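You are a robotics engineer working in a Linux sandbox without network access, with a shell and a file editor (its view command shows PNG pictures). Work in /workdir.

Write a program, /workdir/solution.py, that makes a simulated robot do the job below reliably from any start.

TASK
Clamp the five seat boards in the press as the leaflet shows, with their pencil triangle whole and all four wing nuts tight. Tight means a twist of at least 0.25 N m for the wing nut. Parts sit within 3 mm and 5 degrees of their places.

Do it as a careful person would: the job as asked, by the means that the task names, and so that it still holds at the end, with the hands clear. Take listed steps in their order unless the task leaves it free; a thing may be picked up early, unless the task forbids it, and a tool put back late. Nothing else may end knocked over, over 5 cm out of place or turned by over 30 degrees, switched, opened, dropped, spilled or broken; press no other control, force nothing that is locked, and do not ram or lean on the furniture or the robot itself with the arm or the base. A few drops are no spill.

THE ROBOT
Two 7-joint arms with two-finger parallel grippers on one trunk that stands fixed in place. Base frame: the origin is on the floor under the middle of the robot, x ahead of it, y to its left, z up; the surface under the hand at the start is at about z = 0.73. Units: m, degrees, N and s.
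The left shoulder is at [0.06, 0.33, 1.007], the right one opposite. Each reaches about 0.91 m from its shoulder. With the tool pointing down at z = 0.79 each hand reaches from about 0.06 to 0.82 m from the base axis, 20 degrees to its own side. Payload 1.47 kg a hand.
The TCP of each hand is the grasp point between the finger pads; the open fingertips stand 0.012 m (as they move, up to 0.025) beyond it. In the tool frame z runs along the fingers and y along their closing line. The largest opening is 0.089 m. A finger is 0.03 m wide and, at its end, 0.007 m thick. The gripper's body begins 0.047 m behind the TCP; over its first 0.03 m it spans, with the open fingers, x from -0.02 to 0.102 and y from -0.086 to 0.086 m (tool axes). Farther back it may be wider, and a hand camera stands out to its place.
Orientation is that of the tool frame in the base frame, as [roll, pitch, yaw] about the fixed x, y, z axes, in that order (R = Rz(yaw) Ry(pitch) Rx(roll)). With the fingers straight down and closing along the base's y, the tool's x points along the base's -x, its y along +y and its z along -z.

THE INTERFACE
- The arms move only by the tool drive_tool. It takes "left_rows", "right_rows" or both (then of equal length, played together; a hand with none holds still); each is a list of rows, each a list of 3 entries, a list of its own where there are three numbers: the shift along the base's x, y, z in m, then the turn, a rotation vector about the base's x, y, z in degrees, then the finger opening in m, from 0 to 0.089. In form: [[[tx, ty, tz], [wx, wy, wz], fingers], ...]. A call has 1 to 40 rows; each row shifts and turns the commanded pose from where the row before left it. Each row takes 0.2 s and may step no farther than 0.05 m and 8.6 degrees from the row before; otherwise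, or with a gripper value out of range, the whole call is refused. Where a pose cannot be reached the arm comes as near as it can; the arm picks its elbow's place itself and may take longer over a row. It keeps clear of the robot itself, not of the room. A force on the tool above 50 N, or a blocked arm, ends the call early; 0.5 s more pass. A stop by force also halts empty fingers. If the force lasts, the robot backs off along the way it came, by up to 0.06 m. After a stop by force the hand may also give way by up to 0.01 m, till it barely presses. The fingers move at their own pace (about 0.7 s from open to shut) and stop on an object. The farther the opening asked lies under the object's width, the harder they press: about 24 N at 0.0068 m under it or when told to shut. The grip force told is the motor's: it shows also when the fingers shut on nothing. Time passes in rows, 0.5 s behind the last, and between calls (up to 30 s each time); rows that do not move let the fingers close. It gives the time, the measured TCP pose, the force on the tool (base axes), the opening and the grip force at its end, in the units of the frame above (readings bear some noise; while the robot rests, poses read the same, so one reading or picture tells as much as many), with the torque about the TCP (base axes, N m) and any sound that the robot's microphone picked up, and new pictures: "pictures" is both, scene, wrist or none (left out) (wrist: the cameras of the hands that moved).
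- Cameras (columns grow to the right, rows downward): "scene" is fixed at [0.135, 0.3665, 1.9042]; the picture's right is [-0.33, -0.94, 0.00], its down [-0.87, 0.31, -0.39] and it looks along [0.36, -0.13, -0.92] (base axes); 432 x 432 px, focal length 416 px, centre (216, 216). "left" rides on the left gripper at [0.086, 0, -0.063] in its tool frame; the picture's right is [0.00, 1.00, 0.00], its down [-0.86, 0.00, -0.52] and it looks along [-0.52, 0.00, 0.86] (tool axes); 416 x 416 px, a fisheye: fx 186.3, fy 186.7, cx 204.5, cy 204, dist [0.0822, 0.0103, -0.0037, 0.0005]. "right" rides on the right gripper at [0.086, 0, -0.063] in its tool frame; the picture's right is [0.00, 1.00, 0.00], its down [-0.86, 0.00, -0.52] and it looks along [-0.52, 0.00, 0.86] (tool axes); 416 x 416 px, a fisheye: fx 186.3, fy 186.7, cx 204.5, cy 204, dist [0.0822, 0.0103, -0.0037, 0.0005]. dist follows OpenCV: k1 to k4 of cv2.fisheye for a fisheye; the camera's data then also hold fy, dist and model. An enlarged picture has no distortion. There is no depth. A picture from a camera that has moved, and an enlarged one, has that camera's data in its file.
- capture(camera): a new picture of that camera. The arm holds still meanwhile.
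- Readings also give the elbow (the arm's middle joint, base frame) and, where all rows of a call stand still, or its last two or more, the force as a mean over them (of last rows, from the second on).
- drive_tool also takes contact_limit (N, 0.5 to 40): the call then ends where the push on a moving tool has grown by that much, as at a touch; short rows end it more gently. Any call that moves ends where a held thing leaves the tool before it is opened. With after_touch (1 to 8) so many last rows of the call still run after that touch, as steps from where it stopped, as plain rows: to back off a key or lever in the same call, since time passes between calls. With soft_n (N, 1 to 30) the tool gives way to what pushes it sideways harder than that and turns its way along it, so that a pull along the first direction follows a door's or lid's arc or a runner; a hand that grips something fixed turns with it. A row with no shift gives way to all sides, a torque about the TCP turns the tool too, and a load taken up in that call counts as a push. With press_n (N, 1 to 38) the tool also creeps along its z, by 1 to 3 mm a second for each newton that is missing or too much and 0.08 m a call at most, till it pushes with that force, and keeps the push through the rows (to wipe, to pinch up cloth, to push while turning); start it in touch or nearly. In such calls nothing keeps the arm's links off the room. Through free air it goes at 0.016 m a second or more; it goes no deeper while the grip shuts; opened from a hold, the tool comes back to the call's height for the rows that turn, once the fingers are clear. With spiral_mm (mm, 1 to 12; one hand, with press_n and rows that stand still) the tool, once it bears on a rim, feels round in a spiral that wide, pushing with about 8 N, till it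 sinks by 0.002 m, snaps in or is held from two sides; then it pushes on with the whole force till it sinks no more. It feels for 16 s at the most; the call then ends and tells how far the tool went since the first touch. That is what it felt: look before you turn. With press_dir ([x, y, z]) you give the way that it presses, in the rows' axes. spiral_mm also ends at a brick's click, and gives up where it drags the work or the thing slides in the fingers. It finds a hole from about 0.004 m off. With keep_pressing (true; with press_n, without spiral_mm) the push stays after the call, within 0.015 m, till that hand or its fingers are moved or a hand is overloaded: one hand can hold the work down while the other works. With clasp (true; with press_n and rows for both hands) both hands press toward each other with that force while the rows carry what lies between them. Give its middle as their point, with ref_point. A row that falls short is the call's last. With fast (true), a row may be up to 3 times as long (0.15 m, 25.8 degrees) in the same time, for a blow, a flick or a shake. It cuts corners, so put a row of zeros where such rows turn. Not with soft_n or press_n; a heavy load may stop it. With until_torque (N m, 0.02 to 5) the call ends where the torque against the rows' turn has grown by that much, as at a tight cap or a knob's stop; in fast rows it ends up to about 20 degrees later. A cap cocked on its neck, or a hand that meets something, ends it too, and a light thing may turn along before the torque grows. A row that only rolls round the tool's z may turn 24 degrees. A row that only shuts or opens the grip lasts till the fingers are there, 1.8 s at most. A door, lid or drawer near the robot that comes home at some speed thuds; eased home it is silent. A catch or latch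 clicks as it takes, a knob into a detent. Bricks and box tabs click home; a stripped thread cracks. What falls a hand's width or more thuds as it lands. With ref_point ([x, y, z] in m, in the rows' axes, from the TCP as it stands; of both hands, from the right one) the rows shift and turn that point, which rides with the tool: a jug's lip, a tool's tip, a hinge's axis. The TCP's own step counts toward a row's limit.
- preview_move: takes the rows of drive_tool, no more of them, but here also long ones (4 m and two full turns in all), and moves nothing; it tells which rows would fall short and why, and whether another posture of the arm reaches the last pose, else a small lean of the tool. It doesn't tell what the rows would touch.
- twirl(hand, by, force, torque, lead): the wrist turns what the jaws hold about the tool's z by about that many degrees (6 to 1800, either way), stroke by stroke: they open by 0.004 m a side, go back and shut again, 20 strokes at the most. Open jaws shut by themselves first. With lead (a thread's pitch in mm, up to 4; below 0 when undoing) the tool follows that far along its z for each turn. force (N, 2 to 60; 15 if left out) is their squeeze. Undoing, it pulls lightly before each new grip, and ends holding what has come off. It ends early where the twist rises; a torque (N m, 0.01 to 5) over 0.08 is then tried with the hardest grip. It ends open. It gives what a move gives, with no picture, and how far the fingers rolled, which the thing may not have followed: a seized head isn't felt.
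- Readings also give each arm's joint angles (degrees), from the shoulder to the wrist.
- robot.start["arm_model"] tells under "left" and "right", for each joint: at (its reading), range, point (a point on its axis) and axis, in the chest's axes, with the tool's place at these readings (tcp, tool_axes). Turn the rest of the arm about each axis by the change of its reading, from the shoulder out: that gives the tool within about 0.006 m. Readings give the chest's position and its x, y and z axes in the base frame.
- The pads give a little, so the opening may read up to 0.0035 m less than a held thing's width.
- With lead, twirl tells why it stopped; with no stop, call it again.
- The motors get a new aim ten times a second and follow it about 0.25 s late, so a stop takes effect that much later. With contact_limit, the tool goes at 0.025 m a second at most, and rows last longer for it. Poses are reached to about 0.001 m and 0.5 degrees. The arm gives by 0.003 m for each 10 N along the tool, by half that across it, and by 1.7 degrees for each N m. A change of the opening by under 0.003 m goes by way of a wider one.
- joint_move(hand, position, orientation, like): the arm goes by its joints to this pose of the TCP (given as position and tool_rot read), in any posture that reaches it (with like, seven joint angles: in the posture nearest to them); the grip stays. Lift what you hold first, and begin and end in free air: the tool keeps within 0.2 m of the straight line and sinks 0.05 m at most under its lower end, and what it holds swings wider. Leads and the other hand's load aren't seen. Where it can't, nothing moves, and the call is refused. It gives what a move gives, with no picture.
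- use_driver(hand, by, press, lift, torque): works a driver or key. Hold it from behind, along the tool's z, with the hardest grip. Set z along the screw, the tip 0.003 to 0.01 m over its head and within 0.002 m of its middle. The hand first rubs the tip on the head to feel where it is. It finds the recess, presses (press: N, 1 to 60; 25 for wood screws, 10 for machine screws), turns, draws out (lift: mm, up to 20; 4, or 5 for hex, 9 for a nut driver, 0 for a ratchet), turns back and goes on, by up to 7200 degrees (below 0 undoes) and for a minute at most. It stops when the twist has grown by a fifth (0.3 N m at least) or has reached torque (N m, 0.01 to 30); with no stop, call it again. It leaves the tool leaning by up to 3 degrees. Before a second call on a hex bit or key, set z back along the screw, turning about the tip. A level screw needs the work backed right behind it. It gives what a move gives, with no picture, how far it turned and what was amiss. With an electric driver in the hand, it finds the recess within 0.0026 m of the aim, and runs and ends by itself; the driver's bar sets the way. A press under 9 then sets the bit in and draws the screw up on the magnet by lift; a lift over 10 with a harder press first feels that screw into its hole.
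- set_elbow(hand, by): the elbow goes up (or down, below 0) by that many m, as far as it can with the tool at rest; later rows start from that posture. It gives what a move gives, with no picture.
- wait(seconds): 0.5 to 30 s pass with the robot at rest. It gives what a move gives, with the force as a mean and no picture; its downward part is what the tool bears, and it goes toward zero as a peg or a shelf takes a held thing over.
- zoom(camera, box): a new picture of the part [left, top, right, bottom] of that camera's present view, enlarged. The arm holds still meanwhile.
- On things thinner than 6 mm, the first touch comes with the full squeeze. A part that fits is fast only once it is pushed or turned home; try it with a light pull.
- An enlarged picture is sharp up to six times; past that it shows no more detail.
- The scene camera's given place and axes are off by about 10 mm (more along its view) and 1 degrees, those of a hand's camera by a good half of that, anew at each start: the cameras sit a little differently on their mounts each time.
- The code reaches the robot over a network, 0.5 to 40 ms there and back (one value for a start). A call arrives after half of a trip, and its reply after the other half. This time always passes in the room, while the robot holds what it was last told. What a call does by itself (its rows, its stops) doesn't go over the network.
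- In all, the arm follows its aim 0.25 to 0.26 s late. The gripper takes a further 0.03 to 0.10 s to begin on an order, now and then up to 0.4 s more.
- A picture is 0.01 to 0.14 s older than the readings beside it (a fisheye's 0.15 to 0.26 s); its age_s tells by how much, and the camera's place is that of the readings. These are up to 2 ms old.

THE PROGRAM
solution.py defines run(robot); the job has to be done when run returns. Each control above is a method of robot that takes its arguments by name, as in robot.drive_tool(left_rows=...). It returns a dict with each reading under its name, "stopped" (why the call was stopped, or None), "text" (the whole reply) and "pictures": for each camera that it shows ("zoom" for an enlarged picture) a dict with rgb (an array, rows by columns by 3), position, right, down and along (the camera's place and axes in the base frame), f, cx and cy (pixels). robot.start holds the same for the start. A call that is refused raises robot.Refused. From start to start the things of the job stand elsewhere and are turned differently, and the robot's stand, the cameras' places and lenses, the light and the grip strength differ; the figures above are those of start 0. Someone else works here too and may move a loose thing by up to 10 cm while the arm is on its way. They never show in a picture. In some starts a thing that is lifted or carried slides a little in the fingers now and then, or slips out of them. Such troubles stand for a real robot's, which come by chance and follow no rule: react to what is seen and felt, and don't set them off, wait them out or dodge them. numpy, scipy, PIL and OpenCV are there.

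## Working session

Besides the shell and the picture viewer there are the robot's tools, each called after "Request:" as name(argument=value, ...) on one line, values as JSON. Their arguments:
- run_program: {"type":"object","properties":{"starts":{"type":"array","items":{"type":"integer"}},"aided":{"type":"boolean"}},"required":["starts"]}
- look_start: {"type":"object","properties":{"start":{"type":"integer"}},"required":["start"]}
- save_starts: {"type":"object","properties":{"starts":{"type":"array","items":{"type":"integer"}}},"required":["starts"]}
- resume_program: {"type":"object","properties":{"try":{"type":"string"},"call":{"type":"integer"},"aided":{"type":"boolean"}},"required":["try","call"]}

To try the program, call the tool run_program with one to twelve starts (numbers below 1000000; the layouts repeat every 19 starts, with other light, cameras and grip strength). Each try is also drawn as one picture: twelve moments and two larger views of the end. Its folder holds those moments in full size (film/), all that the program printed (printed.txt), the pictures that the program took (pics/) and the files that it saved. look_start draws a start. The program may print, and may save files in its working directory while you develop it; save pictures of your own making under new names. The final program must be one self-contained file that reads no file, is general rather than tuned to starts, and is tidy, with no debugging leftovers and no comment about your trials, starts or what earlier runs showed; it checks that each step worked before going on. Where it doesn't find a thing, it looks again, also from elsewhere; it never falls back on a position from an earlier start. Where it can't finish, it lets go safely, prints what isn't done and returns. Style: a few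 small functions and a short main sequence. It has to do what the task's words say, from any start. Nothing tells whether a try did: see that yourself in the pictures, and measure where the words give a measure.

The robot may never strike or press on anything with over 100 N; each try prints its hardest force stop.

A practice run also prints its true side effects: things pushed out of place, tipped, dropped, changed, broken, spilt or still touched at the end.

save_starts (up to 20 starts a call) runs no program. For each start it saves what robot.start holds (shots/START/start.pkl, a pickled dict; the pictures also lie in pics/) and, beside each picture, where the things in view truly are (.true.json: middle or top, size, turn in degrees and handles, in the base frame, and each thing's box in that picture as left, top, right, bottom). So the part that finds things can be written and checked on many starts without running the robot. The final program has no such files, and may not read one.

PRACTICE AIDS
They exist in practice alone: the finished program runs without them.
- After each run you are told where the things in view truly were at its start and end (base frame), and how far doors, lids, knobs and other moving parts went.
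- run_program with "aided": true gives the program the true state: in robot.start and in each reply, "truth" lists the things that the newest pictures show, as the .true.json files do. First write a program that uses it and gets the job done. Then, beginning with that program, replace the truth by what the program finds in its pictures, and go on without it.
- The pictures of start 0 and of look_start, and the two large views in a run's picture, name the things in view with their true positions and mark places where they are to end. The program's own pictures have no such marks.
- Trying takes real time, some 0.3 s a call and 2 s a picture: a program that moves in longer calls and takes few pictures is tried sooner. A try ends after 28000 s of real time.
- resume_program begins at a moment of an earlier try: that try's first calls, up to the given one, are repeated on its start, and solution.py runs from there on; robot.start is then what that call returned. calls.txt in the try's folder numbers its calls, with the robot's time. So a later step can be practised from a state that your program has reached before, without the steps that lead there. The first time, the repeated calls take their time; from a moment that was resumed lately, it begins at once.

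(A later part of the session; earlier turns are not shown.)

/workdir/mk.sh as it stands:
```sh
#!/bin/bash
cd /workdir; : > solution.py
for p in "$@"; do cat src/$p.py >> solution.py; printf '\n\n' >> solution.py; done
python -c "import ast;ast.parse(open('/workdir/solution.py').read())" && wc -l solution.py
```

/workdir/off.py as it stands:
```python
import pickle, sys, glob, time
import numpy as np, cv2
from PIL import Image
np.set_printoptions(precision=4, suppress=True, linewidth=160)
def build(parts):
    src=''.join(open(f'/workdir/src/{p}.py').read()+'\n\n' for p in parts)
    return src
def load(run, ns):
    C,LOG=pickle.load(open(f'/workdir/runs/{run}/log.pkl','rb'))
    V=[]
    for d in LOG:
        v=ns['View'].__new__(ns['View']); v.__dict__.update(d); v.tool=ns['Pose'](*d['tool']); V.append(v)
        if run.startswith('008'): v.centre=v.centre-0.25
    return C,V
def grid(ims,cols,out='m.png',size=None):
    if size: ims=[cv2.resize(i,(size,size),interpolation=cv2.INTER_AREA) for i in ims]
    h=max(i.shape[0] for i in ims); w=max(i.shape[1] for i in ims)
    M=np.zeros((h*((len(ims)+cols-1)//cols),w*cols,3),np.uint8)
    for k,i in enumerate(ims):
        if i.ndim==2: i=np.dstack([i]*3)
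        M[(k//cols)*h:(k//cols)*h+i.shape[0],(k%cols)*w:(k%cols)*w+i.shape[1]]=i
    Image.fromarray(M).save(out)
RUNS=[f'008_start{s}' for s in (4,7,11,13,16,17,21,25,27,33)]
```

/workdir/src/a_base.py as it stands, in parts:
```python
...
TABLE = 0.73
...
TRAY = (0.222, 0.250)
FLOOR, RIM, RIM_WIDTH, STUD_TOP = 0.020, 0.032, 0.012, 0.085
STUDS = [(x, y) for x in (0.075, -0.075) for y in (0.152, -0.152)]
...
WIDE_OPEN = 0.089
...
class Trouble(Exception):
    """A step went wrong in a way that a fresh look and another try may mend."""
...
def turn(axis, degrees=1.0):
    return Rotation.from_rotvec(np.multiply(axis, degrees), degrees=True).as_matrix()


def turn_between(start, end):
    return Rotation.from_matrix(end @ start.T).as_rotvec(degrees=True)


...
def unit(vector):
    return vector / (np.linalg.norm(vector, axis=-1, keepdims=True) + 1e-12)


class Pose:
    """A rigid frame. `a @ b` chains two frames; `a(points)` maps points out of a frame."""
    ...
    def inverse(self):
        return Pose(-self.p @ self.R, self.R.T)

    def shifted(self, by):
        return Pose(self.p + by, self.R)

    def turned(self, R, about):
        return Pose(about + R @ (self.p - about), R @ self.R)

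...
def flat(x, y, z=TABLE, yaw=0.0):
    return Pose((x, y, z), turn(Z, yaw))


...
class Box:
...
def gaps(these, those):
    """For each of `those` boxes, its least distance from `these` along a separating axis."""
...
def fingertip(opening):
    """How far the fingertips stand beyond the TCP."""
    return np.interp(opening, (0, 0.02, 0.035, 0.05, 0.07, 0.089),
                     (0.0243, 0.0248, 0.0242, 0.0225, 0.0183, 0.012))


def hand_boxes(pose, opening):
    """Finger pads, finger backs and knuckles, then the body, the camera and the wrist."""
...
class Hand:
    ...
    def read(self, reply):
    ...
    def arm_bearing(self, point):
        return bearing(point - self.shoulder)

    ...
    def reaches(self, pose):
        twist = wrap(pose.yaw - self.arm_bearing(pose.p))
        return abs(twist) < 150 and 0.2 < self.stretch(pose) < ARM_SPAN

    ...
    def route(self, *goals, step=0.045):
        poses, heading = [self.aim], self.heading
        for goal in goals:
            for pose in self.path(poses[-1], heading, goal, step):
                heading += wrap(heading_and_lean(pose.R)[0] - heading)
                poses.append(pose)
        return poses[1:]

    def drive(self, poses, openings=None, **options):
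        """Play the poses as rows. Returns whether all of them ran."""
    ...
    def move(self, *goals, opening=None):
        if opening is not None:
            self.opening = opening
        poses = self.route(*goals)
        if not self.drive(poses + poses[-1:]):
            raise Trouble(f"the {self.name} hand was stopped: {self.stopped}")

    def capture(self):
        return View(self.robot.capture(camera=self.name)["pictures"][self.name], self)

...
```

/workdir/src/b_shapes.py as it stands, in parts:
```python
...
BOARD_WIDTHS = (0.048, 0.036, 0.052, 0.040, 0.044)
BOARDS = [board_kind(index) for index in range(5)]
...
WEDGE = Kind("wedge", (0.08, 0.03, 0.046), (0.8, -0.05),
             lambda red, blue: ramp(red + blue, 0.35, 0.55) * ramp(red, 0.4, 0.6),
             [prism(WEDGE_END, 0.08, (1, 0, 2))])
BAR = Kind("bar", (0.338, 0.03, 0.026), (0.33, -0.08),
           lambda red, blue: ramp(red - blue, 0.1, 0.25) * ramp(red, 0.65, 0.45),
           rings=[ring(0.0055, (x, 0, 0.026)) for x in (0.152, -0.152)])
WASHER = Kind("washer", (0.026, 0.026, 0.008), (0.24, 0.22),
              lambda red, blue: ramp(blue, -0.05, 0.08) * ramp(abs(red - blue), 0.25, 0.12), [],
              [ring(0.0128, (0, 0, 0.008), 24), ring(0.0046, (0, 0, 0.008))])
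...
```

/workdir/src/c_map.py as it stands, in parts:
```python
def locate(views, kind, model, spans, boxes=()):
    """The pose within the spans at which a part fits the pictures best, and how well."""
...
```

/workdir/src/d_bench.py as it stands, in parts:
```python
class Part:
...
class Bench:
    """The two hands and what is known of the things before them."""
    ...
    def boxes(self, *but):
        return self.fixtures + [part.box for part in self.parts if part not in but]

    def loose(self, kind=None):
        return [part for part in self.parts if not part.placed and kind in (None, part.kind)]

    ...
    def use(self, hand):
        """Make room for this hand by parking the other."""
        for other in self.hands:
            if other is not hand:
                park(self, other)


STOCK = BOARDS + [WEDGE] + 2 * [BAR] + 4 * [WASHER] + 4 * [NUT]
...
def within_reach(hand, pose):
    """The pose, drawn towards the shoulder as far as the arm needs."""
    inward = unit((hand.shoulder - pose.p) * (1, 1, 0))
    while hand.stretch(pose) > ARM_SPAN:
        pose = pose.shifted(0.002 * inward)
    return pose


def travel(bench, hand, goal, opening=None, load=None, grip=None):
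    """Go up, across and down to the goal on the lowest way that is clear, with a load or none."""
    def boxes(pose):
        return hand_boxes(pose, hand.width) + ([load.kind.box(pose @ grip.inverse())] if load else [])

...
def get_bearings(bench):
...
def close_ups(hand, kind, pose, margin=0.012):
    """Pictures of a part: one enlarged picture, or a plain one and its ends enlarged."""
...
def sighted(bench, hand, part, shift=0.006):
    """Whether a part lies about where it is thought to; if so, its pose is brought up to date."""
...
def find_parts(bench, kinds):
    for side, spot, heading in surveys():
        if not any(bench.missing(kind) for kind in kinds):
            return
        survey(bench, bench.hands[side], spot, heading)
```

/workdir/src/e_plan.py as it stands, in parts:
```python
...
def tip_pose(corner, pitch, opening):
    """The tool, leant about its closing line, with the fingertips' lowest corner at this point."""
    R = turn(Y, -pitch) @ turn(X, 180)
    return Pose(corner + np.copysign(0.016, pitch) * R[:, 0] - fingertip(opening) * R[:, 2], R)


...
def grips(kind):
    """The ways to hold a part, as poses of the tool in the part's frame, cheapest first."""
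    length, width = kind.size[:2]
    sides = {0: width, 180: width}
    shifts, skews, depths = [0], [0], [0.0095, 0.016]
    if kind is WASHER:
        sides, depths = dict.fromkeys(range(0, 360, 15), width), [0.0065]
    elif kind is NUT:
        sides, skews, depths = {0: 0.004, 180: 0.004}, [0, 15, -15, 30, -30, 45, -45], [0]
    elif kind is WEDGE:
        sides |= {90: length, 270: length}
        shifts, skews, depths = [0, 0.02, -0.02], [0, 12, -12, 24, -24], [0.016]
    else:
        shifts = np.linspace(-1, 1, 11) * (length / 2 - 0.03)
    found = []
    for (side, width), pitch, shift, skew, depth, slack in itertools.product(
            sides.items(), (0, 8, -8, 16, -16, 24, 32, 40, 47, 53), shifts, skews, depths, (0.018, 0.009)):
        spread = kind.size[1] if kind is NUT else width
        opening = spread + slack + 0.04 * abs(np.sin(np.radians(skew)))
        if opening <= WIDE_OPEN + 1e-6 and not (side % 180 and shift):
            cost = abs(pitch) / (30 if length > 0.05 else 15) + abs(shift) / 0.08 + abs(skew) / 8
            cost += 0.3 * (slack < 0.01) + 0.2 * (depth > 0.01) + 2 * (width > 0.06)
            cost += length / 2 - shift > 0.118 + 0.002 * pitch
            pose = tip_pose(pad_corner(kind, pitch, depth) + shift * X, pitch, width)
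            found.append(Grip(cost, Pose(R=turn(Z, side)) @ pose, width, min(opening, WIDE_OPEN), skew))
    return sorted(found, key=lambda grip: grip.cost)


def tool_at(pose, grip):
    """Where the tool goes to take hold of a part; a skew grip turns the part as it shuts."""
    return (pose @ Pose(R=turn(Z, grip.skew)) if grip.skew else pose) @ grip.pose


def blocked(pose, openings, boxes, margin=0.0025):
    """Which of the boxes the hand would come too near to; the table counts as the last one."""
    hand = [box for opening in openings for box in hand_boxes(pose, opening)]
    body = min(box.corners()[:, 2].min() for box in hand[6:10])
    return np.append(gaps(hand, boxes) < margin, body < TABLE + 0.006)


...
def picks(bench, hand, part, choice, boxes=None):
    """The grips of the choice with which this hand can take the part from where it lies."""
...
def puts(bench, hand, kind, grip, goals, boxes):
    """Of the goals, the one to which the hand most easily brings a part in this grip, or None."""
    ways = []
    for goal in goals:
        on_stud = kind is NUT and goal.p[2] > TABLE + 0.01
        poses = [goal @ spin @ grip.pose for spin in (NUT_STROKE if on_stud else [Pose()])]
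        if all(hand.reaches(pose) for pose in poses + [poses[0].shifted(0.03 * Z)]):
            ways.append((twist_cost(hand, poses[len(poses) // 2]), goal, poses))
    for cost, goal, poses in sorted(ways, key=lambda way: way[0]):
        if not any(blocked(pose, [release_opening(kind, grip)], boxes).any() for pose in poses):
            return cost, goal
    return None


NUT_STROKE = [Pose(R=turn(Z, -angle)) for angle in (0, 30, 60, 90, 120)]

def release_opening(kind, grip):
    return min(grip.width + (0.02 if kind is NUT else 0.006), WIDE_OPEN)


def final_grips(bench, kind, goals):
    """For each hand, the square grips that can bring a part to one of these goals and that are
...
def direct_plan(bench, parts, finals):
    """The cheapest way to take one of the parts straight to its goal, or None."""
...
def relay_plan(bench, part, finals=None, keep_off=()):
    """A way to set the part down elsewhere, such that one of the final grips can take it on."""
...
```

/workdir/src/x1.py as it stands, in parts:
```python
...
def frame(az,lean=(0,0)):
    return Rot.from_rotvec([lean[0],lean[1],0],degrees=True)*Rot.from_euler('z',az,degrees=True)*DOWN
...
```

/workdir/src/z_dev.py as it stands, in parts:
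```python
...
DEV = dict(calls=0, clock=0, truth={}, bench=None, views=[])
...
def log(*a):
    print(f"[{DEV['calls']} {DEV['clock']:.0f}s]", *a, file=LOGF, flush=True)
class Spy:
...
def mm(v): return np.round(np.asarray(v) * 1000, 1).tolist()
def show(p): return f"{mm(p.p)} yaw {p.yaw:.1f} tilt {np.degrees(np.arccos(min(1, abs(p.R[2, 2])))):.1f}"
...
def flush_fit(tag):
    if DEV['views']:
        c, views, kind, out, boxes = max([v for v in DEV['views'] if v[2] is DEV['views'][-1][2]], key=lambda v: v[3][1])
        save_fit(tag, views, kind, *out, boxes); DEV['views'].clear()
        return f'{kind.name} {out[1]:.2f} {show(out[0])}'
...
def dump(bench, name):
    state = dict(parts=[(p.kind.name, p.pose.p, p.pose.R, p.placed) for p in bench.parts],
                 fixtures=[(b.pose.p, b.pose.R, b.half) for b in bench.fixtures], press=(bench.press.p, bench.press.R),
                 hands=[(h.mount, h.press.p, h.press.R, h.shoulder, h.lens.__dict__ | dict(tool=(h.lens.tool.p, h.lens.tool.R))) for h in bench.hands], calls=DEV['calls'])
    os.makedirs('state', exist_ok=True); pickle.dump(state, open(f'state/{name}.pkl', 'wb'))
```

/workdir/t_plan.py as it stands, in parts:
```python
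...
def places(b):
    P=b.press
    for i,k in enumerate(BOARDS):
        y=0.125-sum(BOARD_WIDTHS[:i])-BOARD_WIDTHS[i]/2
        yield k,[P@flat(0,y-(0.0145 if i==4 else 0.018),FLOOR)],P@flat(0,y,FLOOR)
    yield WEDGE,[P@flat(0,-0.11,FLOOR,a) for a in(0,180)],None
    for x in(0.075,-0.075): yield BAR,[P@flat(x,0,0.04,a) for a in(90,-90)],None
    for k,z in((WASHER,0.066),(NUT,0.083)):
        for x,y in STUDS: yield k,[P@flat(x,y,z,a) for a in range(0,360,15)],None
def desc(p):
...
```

```bash
cd /workdir && python - <<'EOF'
s=open('src/e_plan.py').read()
s=s.replace("depths = [0], [0], [0.0095, 0.016]","depths = [0], [0], [0.012, 0.007]")
s=s.replace("[0, 12, -12, 24, -24], [0.016]","[0, 12, -12, 24, -24, 34, -34], [0.018, 0.032]")
s=s.replace("40, 47, 53), shifts","40, 47, 53, 60, 67), shifts")
s=s.replace("0.2 * (depth > 0.01)","0.4 * (depth != depths[0])")
s=s.replace("poses = [goal @ spin @ grip.pose for spin","poses = [goal.shifted(0.002 * Z) @ spin @ grip.pose for spin")
s=s.replace("(0, 30, 60, 90, 120)","(0, 25, 50, 75, 100)")
open('src/e_plan.py','w').write(s)
s=open('t_plan.py').read()
s=s.replace("(0.0145 if i==4 else 0.018)","(0.016 if i==4 else 0.024)").replace("range(0,360,15)","range(0,360,10)")
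open('t_plan.py','w').write(s)

s=open('src/a_base.py').read()
s=s.replace('''    def capture(self):''','''    def settle(self, goal):
        """Move to the goal and take out the error that the arm leaves."""
        self.move(goal)
        for _ in range(3):
            miss, spin = goal.p - self.pose.p, turn_between(self.pose.R, goal.R)
            if np.linalg.norm(miss) > 0.008:
                raise Trouble(f"the {self.name} hand falls short of its goal")
            if np.linalg.norm(miss) < 0.0003 and np.linalg.norm(spin) < 0.15:
                break
            self.move(Pose(self.aim.p + miss, turn(spin) @ self.aim.R))

    def feel(self, *goals, limit, step=0.004):
        """Go slowly from where the hand truly is. Returns whether it got there untouched."""
        offset = self.aim @ self.pose.inverse()
        poses = self.route(*[offset @ goal for goal in goals], step=step)
        return self.drive(poses + poses[-1:], contact_limit=limit)

    def fingers(self, opening):
        self.opening = opening
        self.drive([self.aim] * 2)

    def capture(self):''')
open('src/a_base.py','w').write(s)
EOF
cat > src/f_work.py <<'EOF'
# ---------------------------------------------------------------- taking and setting down

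class Hold:
    """A part in a hand. `held` is the part's pose in the tool's frame."""

    def __init__(self, bench, plan):
        self.bench, self.hand, self.part, self.grip = bench, plan.hand, plan.part, plan.grip
        self.held = plan.grip.pose.inverse()

    @property
    def pose(self):
        return self.hand.pose @ self.held

    def tool_for(self, pose):
        return pose @ self.held.inverse()

    def check(self):
        if not self.grip.width * 0.5 < self.hand.width < self.grip.width + 0.004:
            raise Trouble(f"the {self.part.kind.name} is not in the fingers")

    def take(self):
        bench, hand, part, grip = self.bench, self.hand, self.part, self.grip
        bench.use(hand)
        travel(bench, hand, within_reach(hand, tool_at(part.pose, grip).shifted(0.05 * Z)), grip.opening)
        if not sighted(bench, hand, part, 0.008):
            raise Trouble(f"the {part.kind.name} is not where it was")
        goal = tool_at(part.pose, grip)
        hand.settle(goal.shifted(0.02 * Z))
        if not hand.feel(goal, limit=4) and hand.pose.p[2] > goal.p[2] + 0.003:
            raise Trouble(f"something is in the way of the {part.kind.name}")
        before = part.pose
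        if not sighted(bench, hand, part, 0.004) or np.linalg.norm(part.pose.p - before.p) > 0.003:
            raise Trouble(f"the {part.kind.name} has moved")
        if not hand.stopped:
            hand.settle(tool_at(part.pose, grip))
        hand.fingers(0)
        self.check()
        part.pose = flat(*part.pose.p, part.pose.yaw + grip.skew)
        sighted(bench, hand, part, 0.01 if grip.skew else 0.004)
        self.held = hand.pose.inverse() @ part.pose

    def look(self):
        """See whether the part has slid in the fingers, and note how it sits now."""
        self.check()
        hand, kind = self.hand, self.part.kind
        pinch = (fingertip(hand.width) - 0.005) * Z

        def sitting(n):
            return self.held.turned(turn(Y, n[2]), pinch).shifted((n[0], 0, n[1]))

        pose, score = locate(close_ups(hand, kind, self.pose), kind, lambda n: hand.pose @ sitting(n),
                             (0.008, 0.008, min(12, 1.2 / kind.size[0])))
        seen = hand.pose.inverse() @ pose
        log('   in hand', round(score, 2), mm(seen.p - self.held.p), turn_between(self.held.R, seen.R).round(2), mm(self.held.p - self.grip.pose.inverse().p), flush_fit('hand'))
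        if score > 0.55 and np.abs(seen(kind.skin) - self.held(kind.skin)).max() > 0.0012:
            self.held = seen

    def bring(self, pose, above=0.02):
        """Carry the part over this pose, see how it sits, and bring it exactly there."""
        travel(self.bench, self.hand, self.tool_for(pose.shifted(above * Z)), None, self.part,
               self.held.inverse())
        self.look()
        self.hand.settle(self.tool_for(pose))

    def lower(self, goal, limit, step=0.003):
        """Lower the part till it touches. Returns how far above the goal it is then."""
        self.hand.feel(self.tool_for(goal.shifted(-0.003 * Z)), limit=limit, step=step)
        self.check()
        log('   lowered', mm(self.pose.p - goal.p), self.hand.force)
        return self.pose.p[2] - goal.p[2]

    def release(self):
        self.part.pose = flat(*self.pose.p, self.pose.yaw)
        self.hand.fingers(release_opening(self.part.kind, self.grip))
        self.hand.move(within_reach(self.hand, self.hand.aim.shifted(0.03 * Z)))


def set_down(hold, goal):
    hold.bring(goal.shifted(0.008 * Z))
    if hold.lower(goal, 3) > 0.006:
        raise Trouble(f"something lies under the {hold.part.kind.name}")
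    hold.release()
    hold.part.pose = flat(*hold.part.pose.p[:2], TABLE, hold.part.pose.yaw)
    if not sighted(hold.bench, hold.hand, hold.part):
        raise Trouble(f"the {hold.part.kind.name} does not lie as it was set down")


def fingertips_at(bench, corner, headings, boxes, opening=0.0, along=(0, 0, 0), first=None):
    """A hand and an easy pose of it with the fingertips' lowest corner at this point."""
    hands = sorted(bench.hands, key=lambda hand: (hand is not first, np.linalg.norm(hand.shoulder - corner)))
    for pitches in ((0, 8, 16), (24, 32, 40, 47, 53, 58)):
        for hand, pitch in itertools.product(hands, pitches):
            for heading in headings(hand):
                back = 0.016 / (1 + pitch / 10) * X
                pose = flat(*corner, heading) @ tip_pose(-back, pitch, opening)
                ways = [pose, pose.shifted(along), pose.shifted(0.02 * Z)]
                if all(hand.reaches(way) and not blocked(way, [opening], boxes, 0.001).any() for way in ways):
                    return hand, pose
    return None


def drag_plan(bench, part, boxes):
    """A hand, a pose on top of the part and a pull that draws it towards that hand's shoulder."""
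    shoulder = min((hand.shoulder for hand in bench.hands), key=lambda p: np.linalg.norm(p - part.pose.p))
    pull = 0.05 * unit((shoulder - part.pose.p) * (1, 1, 0))
    room = np.maximum(part.kind.size / 2 - 0.012, 0) * (0.5, 1, 0)
    for step in np.arange(0, 0.06, 0.006):
        spot = part.pose(np.clip(step * unit(pull) @ part.pose.R, -room, room) + part.kind.size[2] * Z)
        way = fingertips_at(bench, spot, lambda hand: [hand.arm_bearing(spot)], boxes, 0.0, pull)
        if way:
            return *way, pull
    return None


def drag(bench, part, hand, pose, pull):
    """Draw a part that lies too far off to be gripped nearer, with the fingertips on its top."""
    bench.use(hand)
    travel(bench, hand, within_reach(hand, pose.shifted(0.04 * Z)), 0.0)
    before = part.pose
    if not sighted(bench, hand, part, 0.008):
        raise Trouble(f"the {part.kind.name} is not where it was")
    pose = pose.shifted(part.pose.p - before.p)
    hand.move(pose.shifted(0.008 * Z))
    hand.feel(pose.shifted(-0.004 * Z), limit=2, step=0.002)
    log('   touch', mm(hand.pose.p - pose.p), hand.force)
    hand.drive([hand.aim] * 3 + hand.route(hand.aim.shifted(pull), step=0.006), press_n=7, press_dir=[0, 0, -1])
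    log('   dragged', mm(hand.pose.p - pose.p), hand.force)
    hand.move(hand.aim.shifted(0.04 * Z))
    part.pose = part.pose.shifted(pull)
    if not sighted(bench, hand, part, 0.015):
        raise Trouble(f"the {part.kind.name} did not come along")


def relay(bench, plan):
    hold = Hold(bench, plan)
    hold.take()
    set_down(hold, plan.goal)


def bring_nearer(bench, part, finals, keep_off=(), depth=0):
    """Make one move that brings a part closer to being gripped. Returns whether there was one."""
    plan = relay_plan(bench, part, finals, keep_off)
    if plan:
        log('RELAY', desc(plan), show(plan.goal))
        relay(bench, plan)
        return True
    standing = bench.boxes(*bench.loose())
    others = [other for other in bench.loose() if other is not part]
    needed = [box for hand in bench.hands
              for grip in itertools.islice(picks(bench, hand, part, grips(part.kind), standing), 1)
              for box in hand_boxes(tool_at(part.pose, grip), grip.opening)]
    way = None if needed else drag_plan(bench, part, standing)
    if way:
        needed = [box for s in (0, 0.5, 1) for box in hand_boxes(way[1].shifted(s * way[2]), 0.0)
                  + [part.kind.box(part.pose.shifted(s * way[2]))]]
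    if not needed:
        return False
    blockers = [other for other in others if gaps(needed, [other.box])[0] < 0.005]
    if blockers:
        return depth < 3 and any(bring_nearer(bench, other, None, [*keep_off, *needed], depth + 1)
                                 for other in blockers)
    if way:
        log('DRAG', part.kind.name, show(part.pose), mm(way[2]), np.degrees(np.arccos(-way[1].R[2, 2])).round())
        drag(bench, part, *way)
    return bool(way)


def fetch(bench, kind, goals):
    """Get a part of this kind into a hand that can bring it to one of the goals."""
    finals = final_grips(bench, kind, goals)
    for _ in range(8):
        if not bench.loose(kind):
            find_parts(bench, [kind])
        plan = direct_plan(bench, bench.loose(kind), finals)
        if plan:
            log('TAKE', desc(plan), show(plan.goal))
            hold = Hold(bench, plan)
            hold.take()
            return hold, plan.goal
        nearest = sorted(bench.loose(kind), key=lambda part: min(
            np.linalg.norm(part.pose.p - hand.shoulder) for hand in bench.hands))
        if not any(bring_nearer(bench, part, finals) for part in nearest):
            break
    raise Trouble(f"no {kind.name} is found within reach")


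# ---------------------------------------------------------------- the steps of the leaflet

def press_for(bench, hand, pose):
    """A pose at the press, as this hand's own camera places the press."""
    return hand.press @ bench.press.inverse() @ pose


def lay_board(bench, index):
    kind = BOARDS[index]
    home = bench.press @ flat(0, TRAY[1] / 2 - sum(BOARD_WIDTHS[:index]) - kind.size[1] / 2, FLOOR)
    gap = 0.016 if kind is BOARDS[-1] else 0.024
    hold, goal = fetch(bench, kind, [home @ Pose(-gap * Y)])
    goal = press_for(bench, hold.hand, goal) @ Pose(-0.0008 * X)
    tilted = goal.turned(turn(-goal.R[:, 1], 4), goal(-0.11 * X)).shifted(0.003 * Z)
    hold.bring(tilted.shifted(0.006 * X + 0.014 * Z))
    way = [tilted.shifted(0.006 * X), tilted, goal.shifted(0.003 * Z)]
    if not hold.hand.feel(*map(hold.tool_for, way), limit=12, step=0.003) or hold.lower(goal, 4) > 0.002:
        raise Trouble(f"{kind.name} does not go into the tray")
    hold.release()
    hold.part.pose = goal
    close_gap(bench, hold.part, home, hold.hand)


def close_gap(bench, part, home, hand):
    """Push a board in the tray to the left, against the wall or the board before it."""
    for _ in range(3):
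        if not sighted(bench, hand, part, 0.004):
            raise Trouble(f"{part.kind.name} does not lie flat in the tray")
        gap = home.inverse()(part.pose.p)[1]
        log('   gap', mm(home.inverse()(part.pose.p)))
        if gap > -0.0012:
            part.placed = True
            return
        push = (0.005 - gap) * home.R[:, 1]
        tip = home((0, gap - part.kind.size[1] / 2 - 0.011, RIM - FLOOR + 0.002))
        hand, pose = fingertips_at(bench, tip, lambda hand: [home.yaw], bench.boxes(part), 0, push, hand)
        bench.use(hand)
        travel(bench, hand, pose.shifted(0.015 * Z), 0.0)
        hand.settle(pose.shifted(0.01 * Z))
        hand.feel(pose, pose.shifted(push + 0.002 * home.R[:, 1]), limit=9, step=0.002)
        log('   pushed', mm(hand.pose.p - pose.p - push), hand.force)
        hand.move(hand.aim.shifted(-0.003 * home.R[:, 1]), hand.aim.shifted(0.04 * Z - 0.003 * home.R[:, 1]),)
        hand.move(within_reach(hand, Pose(home.p + 0.07 * Z, hand.aim.R)), opening=0.07)
        part.pose = home
    raise Trouble(f"{part.kind.name} does not slide home")


def set_wedge(bench):
    home = bench.press @ flat(0, (WEDGE.size[1] - TRAY[1]) / 2, FLOOR)
    hold, goal = fetch(bench, WEDGE, [home, home @ flat(0, 0, 0, 180)])
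    goal = press_for(bench, hold.hand, goal)
    hold.bring(goal.shifted(0.024 * Z))
    if hold.lower(goal, 15, 0.002) > 0.0015:
        raise Trouble("the wedge does not go down")
    hold.release()
    hold.part.pose, hold.part.placed = goal, True
    sighted(bench, hold.hand, hold.part, 0.003)


def thread_on(hold, goal):
    """Bring the part's hole over the stud and lower it a little way on."""
    top = goal.shifted((TABLE + STUD_TOP - goal.p[2]) * Z)
    hold.bring(top.shifted(0.004 * Z))
    hand = hold.hand
    if hold.lower(top.shifted(-0.002 * Z), 2.5, 0.0015) > -0.001:
        hand.drive([hand.aim] * 3, press_n=8, press_dir=[0, 0, -1], spiral_mm=4)
        log('   spiral', mm(hold.pose.p - top.p), hand.force)
    if hold.pose.p[2] > top.p[2] - 0.003:
        raise Trouble(f"the {hold.part.kind.name} does not go over the stud")


def slip_over(bench, kind, goals):
    hold, goal = fetch(bench, kind, goals)
    goal = press_for(bench, hold.hand, goal)
    thread_on(hold, goal)
    if hold.lower(hold.pose.shifted((goal.p[2] - hold.pose.p[2]) * Z), 6) > 0.002:
        raise Trouble(f"the {kind.name} sticks on the stud")
    hold.release()
    hold.part.pose, hold.part.placed = goal, True
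    sighted(bench, hold.hand, hold.part, 0.003)


def lay_bar(bench, x):
    slip_over(bench, BAR, [bench.press @ flat(x, 0, FLOOR + 0.02, yaw) for yaw in (90, -90)])


def lay_washer(bench, stud):
    slip_over(bench, WASHER, [bench.press @ flat(*stud, FLOOR + 0.046, yaw) for yaw in range(0, 360, 10)])
EOF
cat >> src/z_dev.py <<'EOF'
def desc(p):
    g = p.grip
    return f"{p.part.kind.name} {p.hand.name} pitch {np.degrees(np.arcsin(g.pose.R[2,0])):.0f} at {mm(g.pose.p)} open {g.opening:.3f} skew {g.skew} from {show(p.part.pose)}"
def restore(robot, path):
    s = pickle.load(open(path, 'rb')); start = dict(robot.start)
    first = pickle.load(open('/workdir/shots/0/start.pkl', 'rb'))
    start['arm_model'] = first['arm_model']; start['pictures'] = first['pictures']; start.setdefault('chest position', first['chest position'])
    spy = Spy(robot); spy.start = start
    b = Bench(spy); DEV['calls'] = s['calls']; b.press = Pose(*s['press'])
    b.fixtures = [Box(Pose(p, R), -h, h) for p, R, h in s['fixtures']]
    kinds = {k.name: k for k in STOCK}
    for n, p, R, placed in s['parts']:
        b.parts.append(Part(kinds[n], Pose(p, R))); b.parts[-1].placed = placed
    for h, (m, p, R, sh, lens) in zip(b.hands, s['hands']):
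        h.mount, h.press, h.shoulder = m, Pose(p, R), sh
        h.lens.__dict__.update(lens); h.lens.tool = Pose(*lens['tool']); h.opening = min(h.width, WIDE_OPEN)
    return b
EOF
cat > src/x_main.py <<'EOF'
def run(robot):
    bench = Bench(Spy(robot))
    try:
        get_bearings(bench)
        find_parts(bench, STOCK)
        steps = [(lay_board, i) for i in range(5)] + [(set_wedge,)] + [(lay_bar, x) for x in (0.075, -0.075)] + [(lay_washer, s) for s in STUDS]
        for k, (step, *args) in enumerate(steps):
            dump(bench, f'step{k}'); log('STEP', k, step.__name__)
            step(bench, *args)
        dump(bench, 'step12')
        print('done', DEV['clock'])
    except Exception as e:
        log(traceback.format_exc()); print('ERR', e)
EOF
./mk.sh a_base b_shapes c_map d_bench e_plan f_work z_dev x_main; (python t_plan.py 0 1 2 3 4 5 6 7 8 9 > p1.txt &  python t_plan.py 10 11 12 13 14 15 16 17 18 > p2.txt; wait); cat p1.txt p2.txt | sed 's/:[lr]0\(s0\)\? / /g'
```

```text
1413 solution.py
0 3s bo1 bo2:**[0.81 0.59]r0.790y87 bo3 bo4 bo5 wee:r47w>l0 bar:l16s31 bar:r16s31 war war:l8 war:r0>l0 war:r8 wit wit:l8 wit wit:r0
1 3s bo1 bo2:**[0.8 0.5]r0.760y-83 bo3 bo4 bo5 wee bar:l16s31 bar:r16s31 war war:r8 war:r0>l0 war:r40>r0 wit wit:r16 wit:r0>l0 wit:r16>r0
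2 2s bo1 bo2:**[0.88 0.41]r0.829y119 bo3 bo4 bo5 wee bar:r32s-3 bar:r0s56 war war war:r8 war wit wit wit:r0>l0 wit:r8
3 3s bo1 bo2:**[0.89 0.44]r0.838y50 bo3 bo4 bo5 wee bar:l0s56 bar:r0s56 war war:r8 war:r0>l0 war:r16>l0 wit wit:r8 wit:r0>l0 wit:r0
4 2s bo1 bo2:**[0.84 0.4 ]r0.782y-78 bo3 bo4 bo5 wee bar:r32s-3 bar:r0s56 war war war:r8 war wit wit wit:r0>l0 wit:r32>r0
5 2s bo1 bo2:l24s-31>l0s0 bo3 bo4 bo5 wee:r40w>l0 bar:l32s-3 bar:r16s31 war war:l8 war war wit wit:r16 wit:r0>l0 wit:r0
6 2s bo1 bo2:**[0.83 0.54]r0.802y-94 bo3 bo4:l0s16 bo5 wee:r16k12>l0 bar:l16s31 bar:r16s31 war war:r16 war:r0>l0 war:**[ 0.84 -0.06]r0.826y178 wit wit:l16 wit:r0>l0 wit:r0
7 2s bo1 bo2:**[0.81 0.48]r0.766y-86 bo3 bo4:**[0.91 0.51]r0.865y104 bo5 wee:r40>r0 bar:l16s31 bar:r16s31 war war:r8 war war wit wit:r16 wit:r0>l0 wit:r0
8 3s bo1 bo2:l40s-22>l0s0 bo3 bo4 bo5 wee:r8 bar:l32s-3 bar:r16s31 war war:r24 war war:r47>r0 wit:l8 wit:r32 wit:r0>l0 wit:r0
9 2s bo1 bo2:**[0.84 0.33]r0.776y-71 bo3 bo4 bo5:l8s4 wee:r53>r0 bar:r32s-3 bar:r16s31 war war war war wit:r0>l0 wit wit wit:r8
10 3s bo1 bo2:**[0.83 0.45]r0.784y-76 bo3 bo4 bo5 wee bar:l32s-3 bar:r0s56 war war:r8 war:r0>l0 war wit wit:r8 wit:r0>l0 wit:r8
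11 2s bo1 bo2:**[0.84 0.41]r0.780y-102 bo3 bo4 bo5 wee bar:r32s-3 bar:r16s31 war war war war wit wit wit:r0>l0 wit:r40k15>r0
12 3s bo1 bo2:l40s6>l0s0 bo3 bo4 bo5 wee bar:l0s56 bar:r16s31 war:l8 war:r8 war:r0>l0 war:r16>r0 wit wit:r16 wit wit:r0
13 2s bo1:l8s4 bo2:l32s34>l0s0 bo3 bo4 bo5 wee bar:l16s31 bar:r16s31 war war:r8 war war wit wit:r16 wit:r0>l0 wit:r40k-45>r0
14 3s bo1 bo2:l47s-57>l0s0 bo3 bo4 bo5 wee bar:l0s-56 bar:r16s31 war war:r8 war:r0>l0 war:r32>r0 wit:l8 wit:r16 wit:r0>l0 wit:r16>r0
15 3s bo1 bo2:**[0.82 0.5 ]r0.777y-80 bo3 bo4 bo5 wee:r47k34>l0 bar:l16s31 bar:r16s31 war war:r8 war:r0>l0 war:r16>r0 wit wit:r16 wit wit:r0
16 2s bo1 bo2:**[0.92 0.44]r0.861y77 bo3 bo4 bo5 wee:r67>l0 bar:r32s-3 bar:r0s56 war war war war:r16>r0 wit wit wit:r0>l0 wit:r0
17 2s bo1 bo2:**[0.84 0.39]r0.787y-79 bo3 bo4 bo5 wee bar:r32s-3 bar:r16s31 war:r0>l0 war war:r8 war wit wit wit wit:r0
18 2s bo1 bo2:l40s-70>l0s0 bo3:l0s-0>r0s0 bo4 bo5 wee:r8 bar:r32s-3 bar:r0s-56 war war war:r8 war wit wit wit:r0>l0 wit:r47>r0
```

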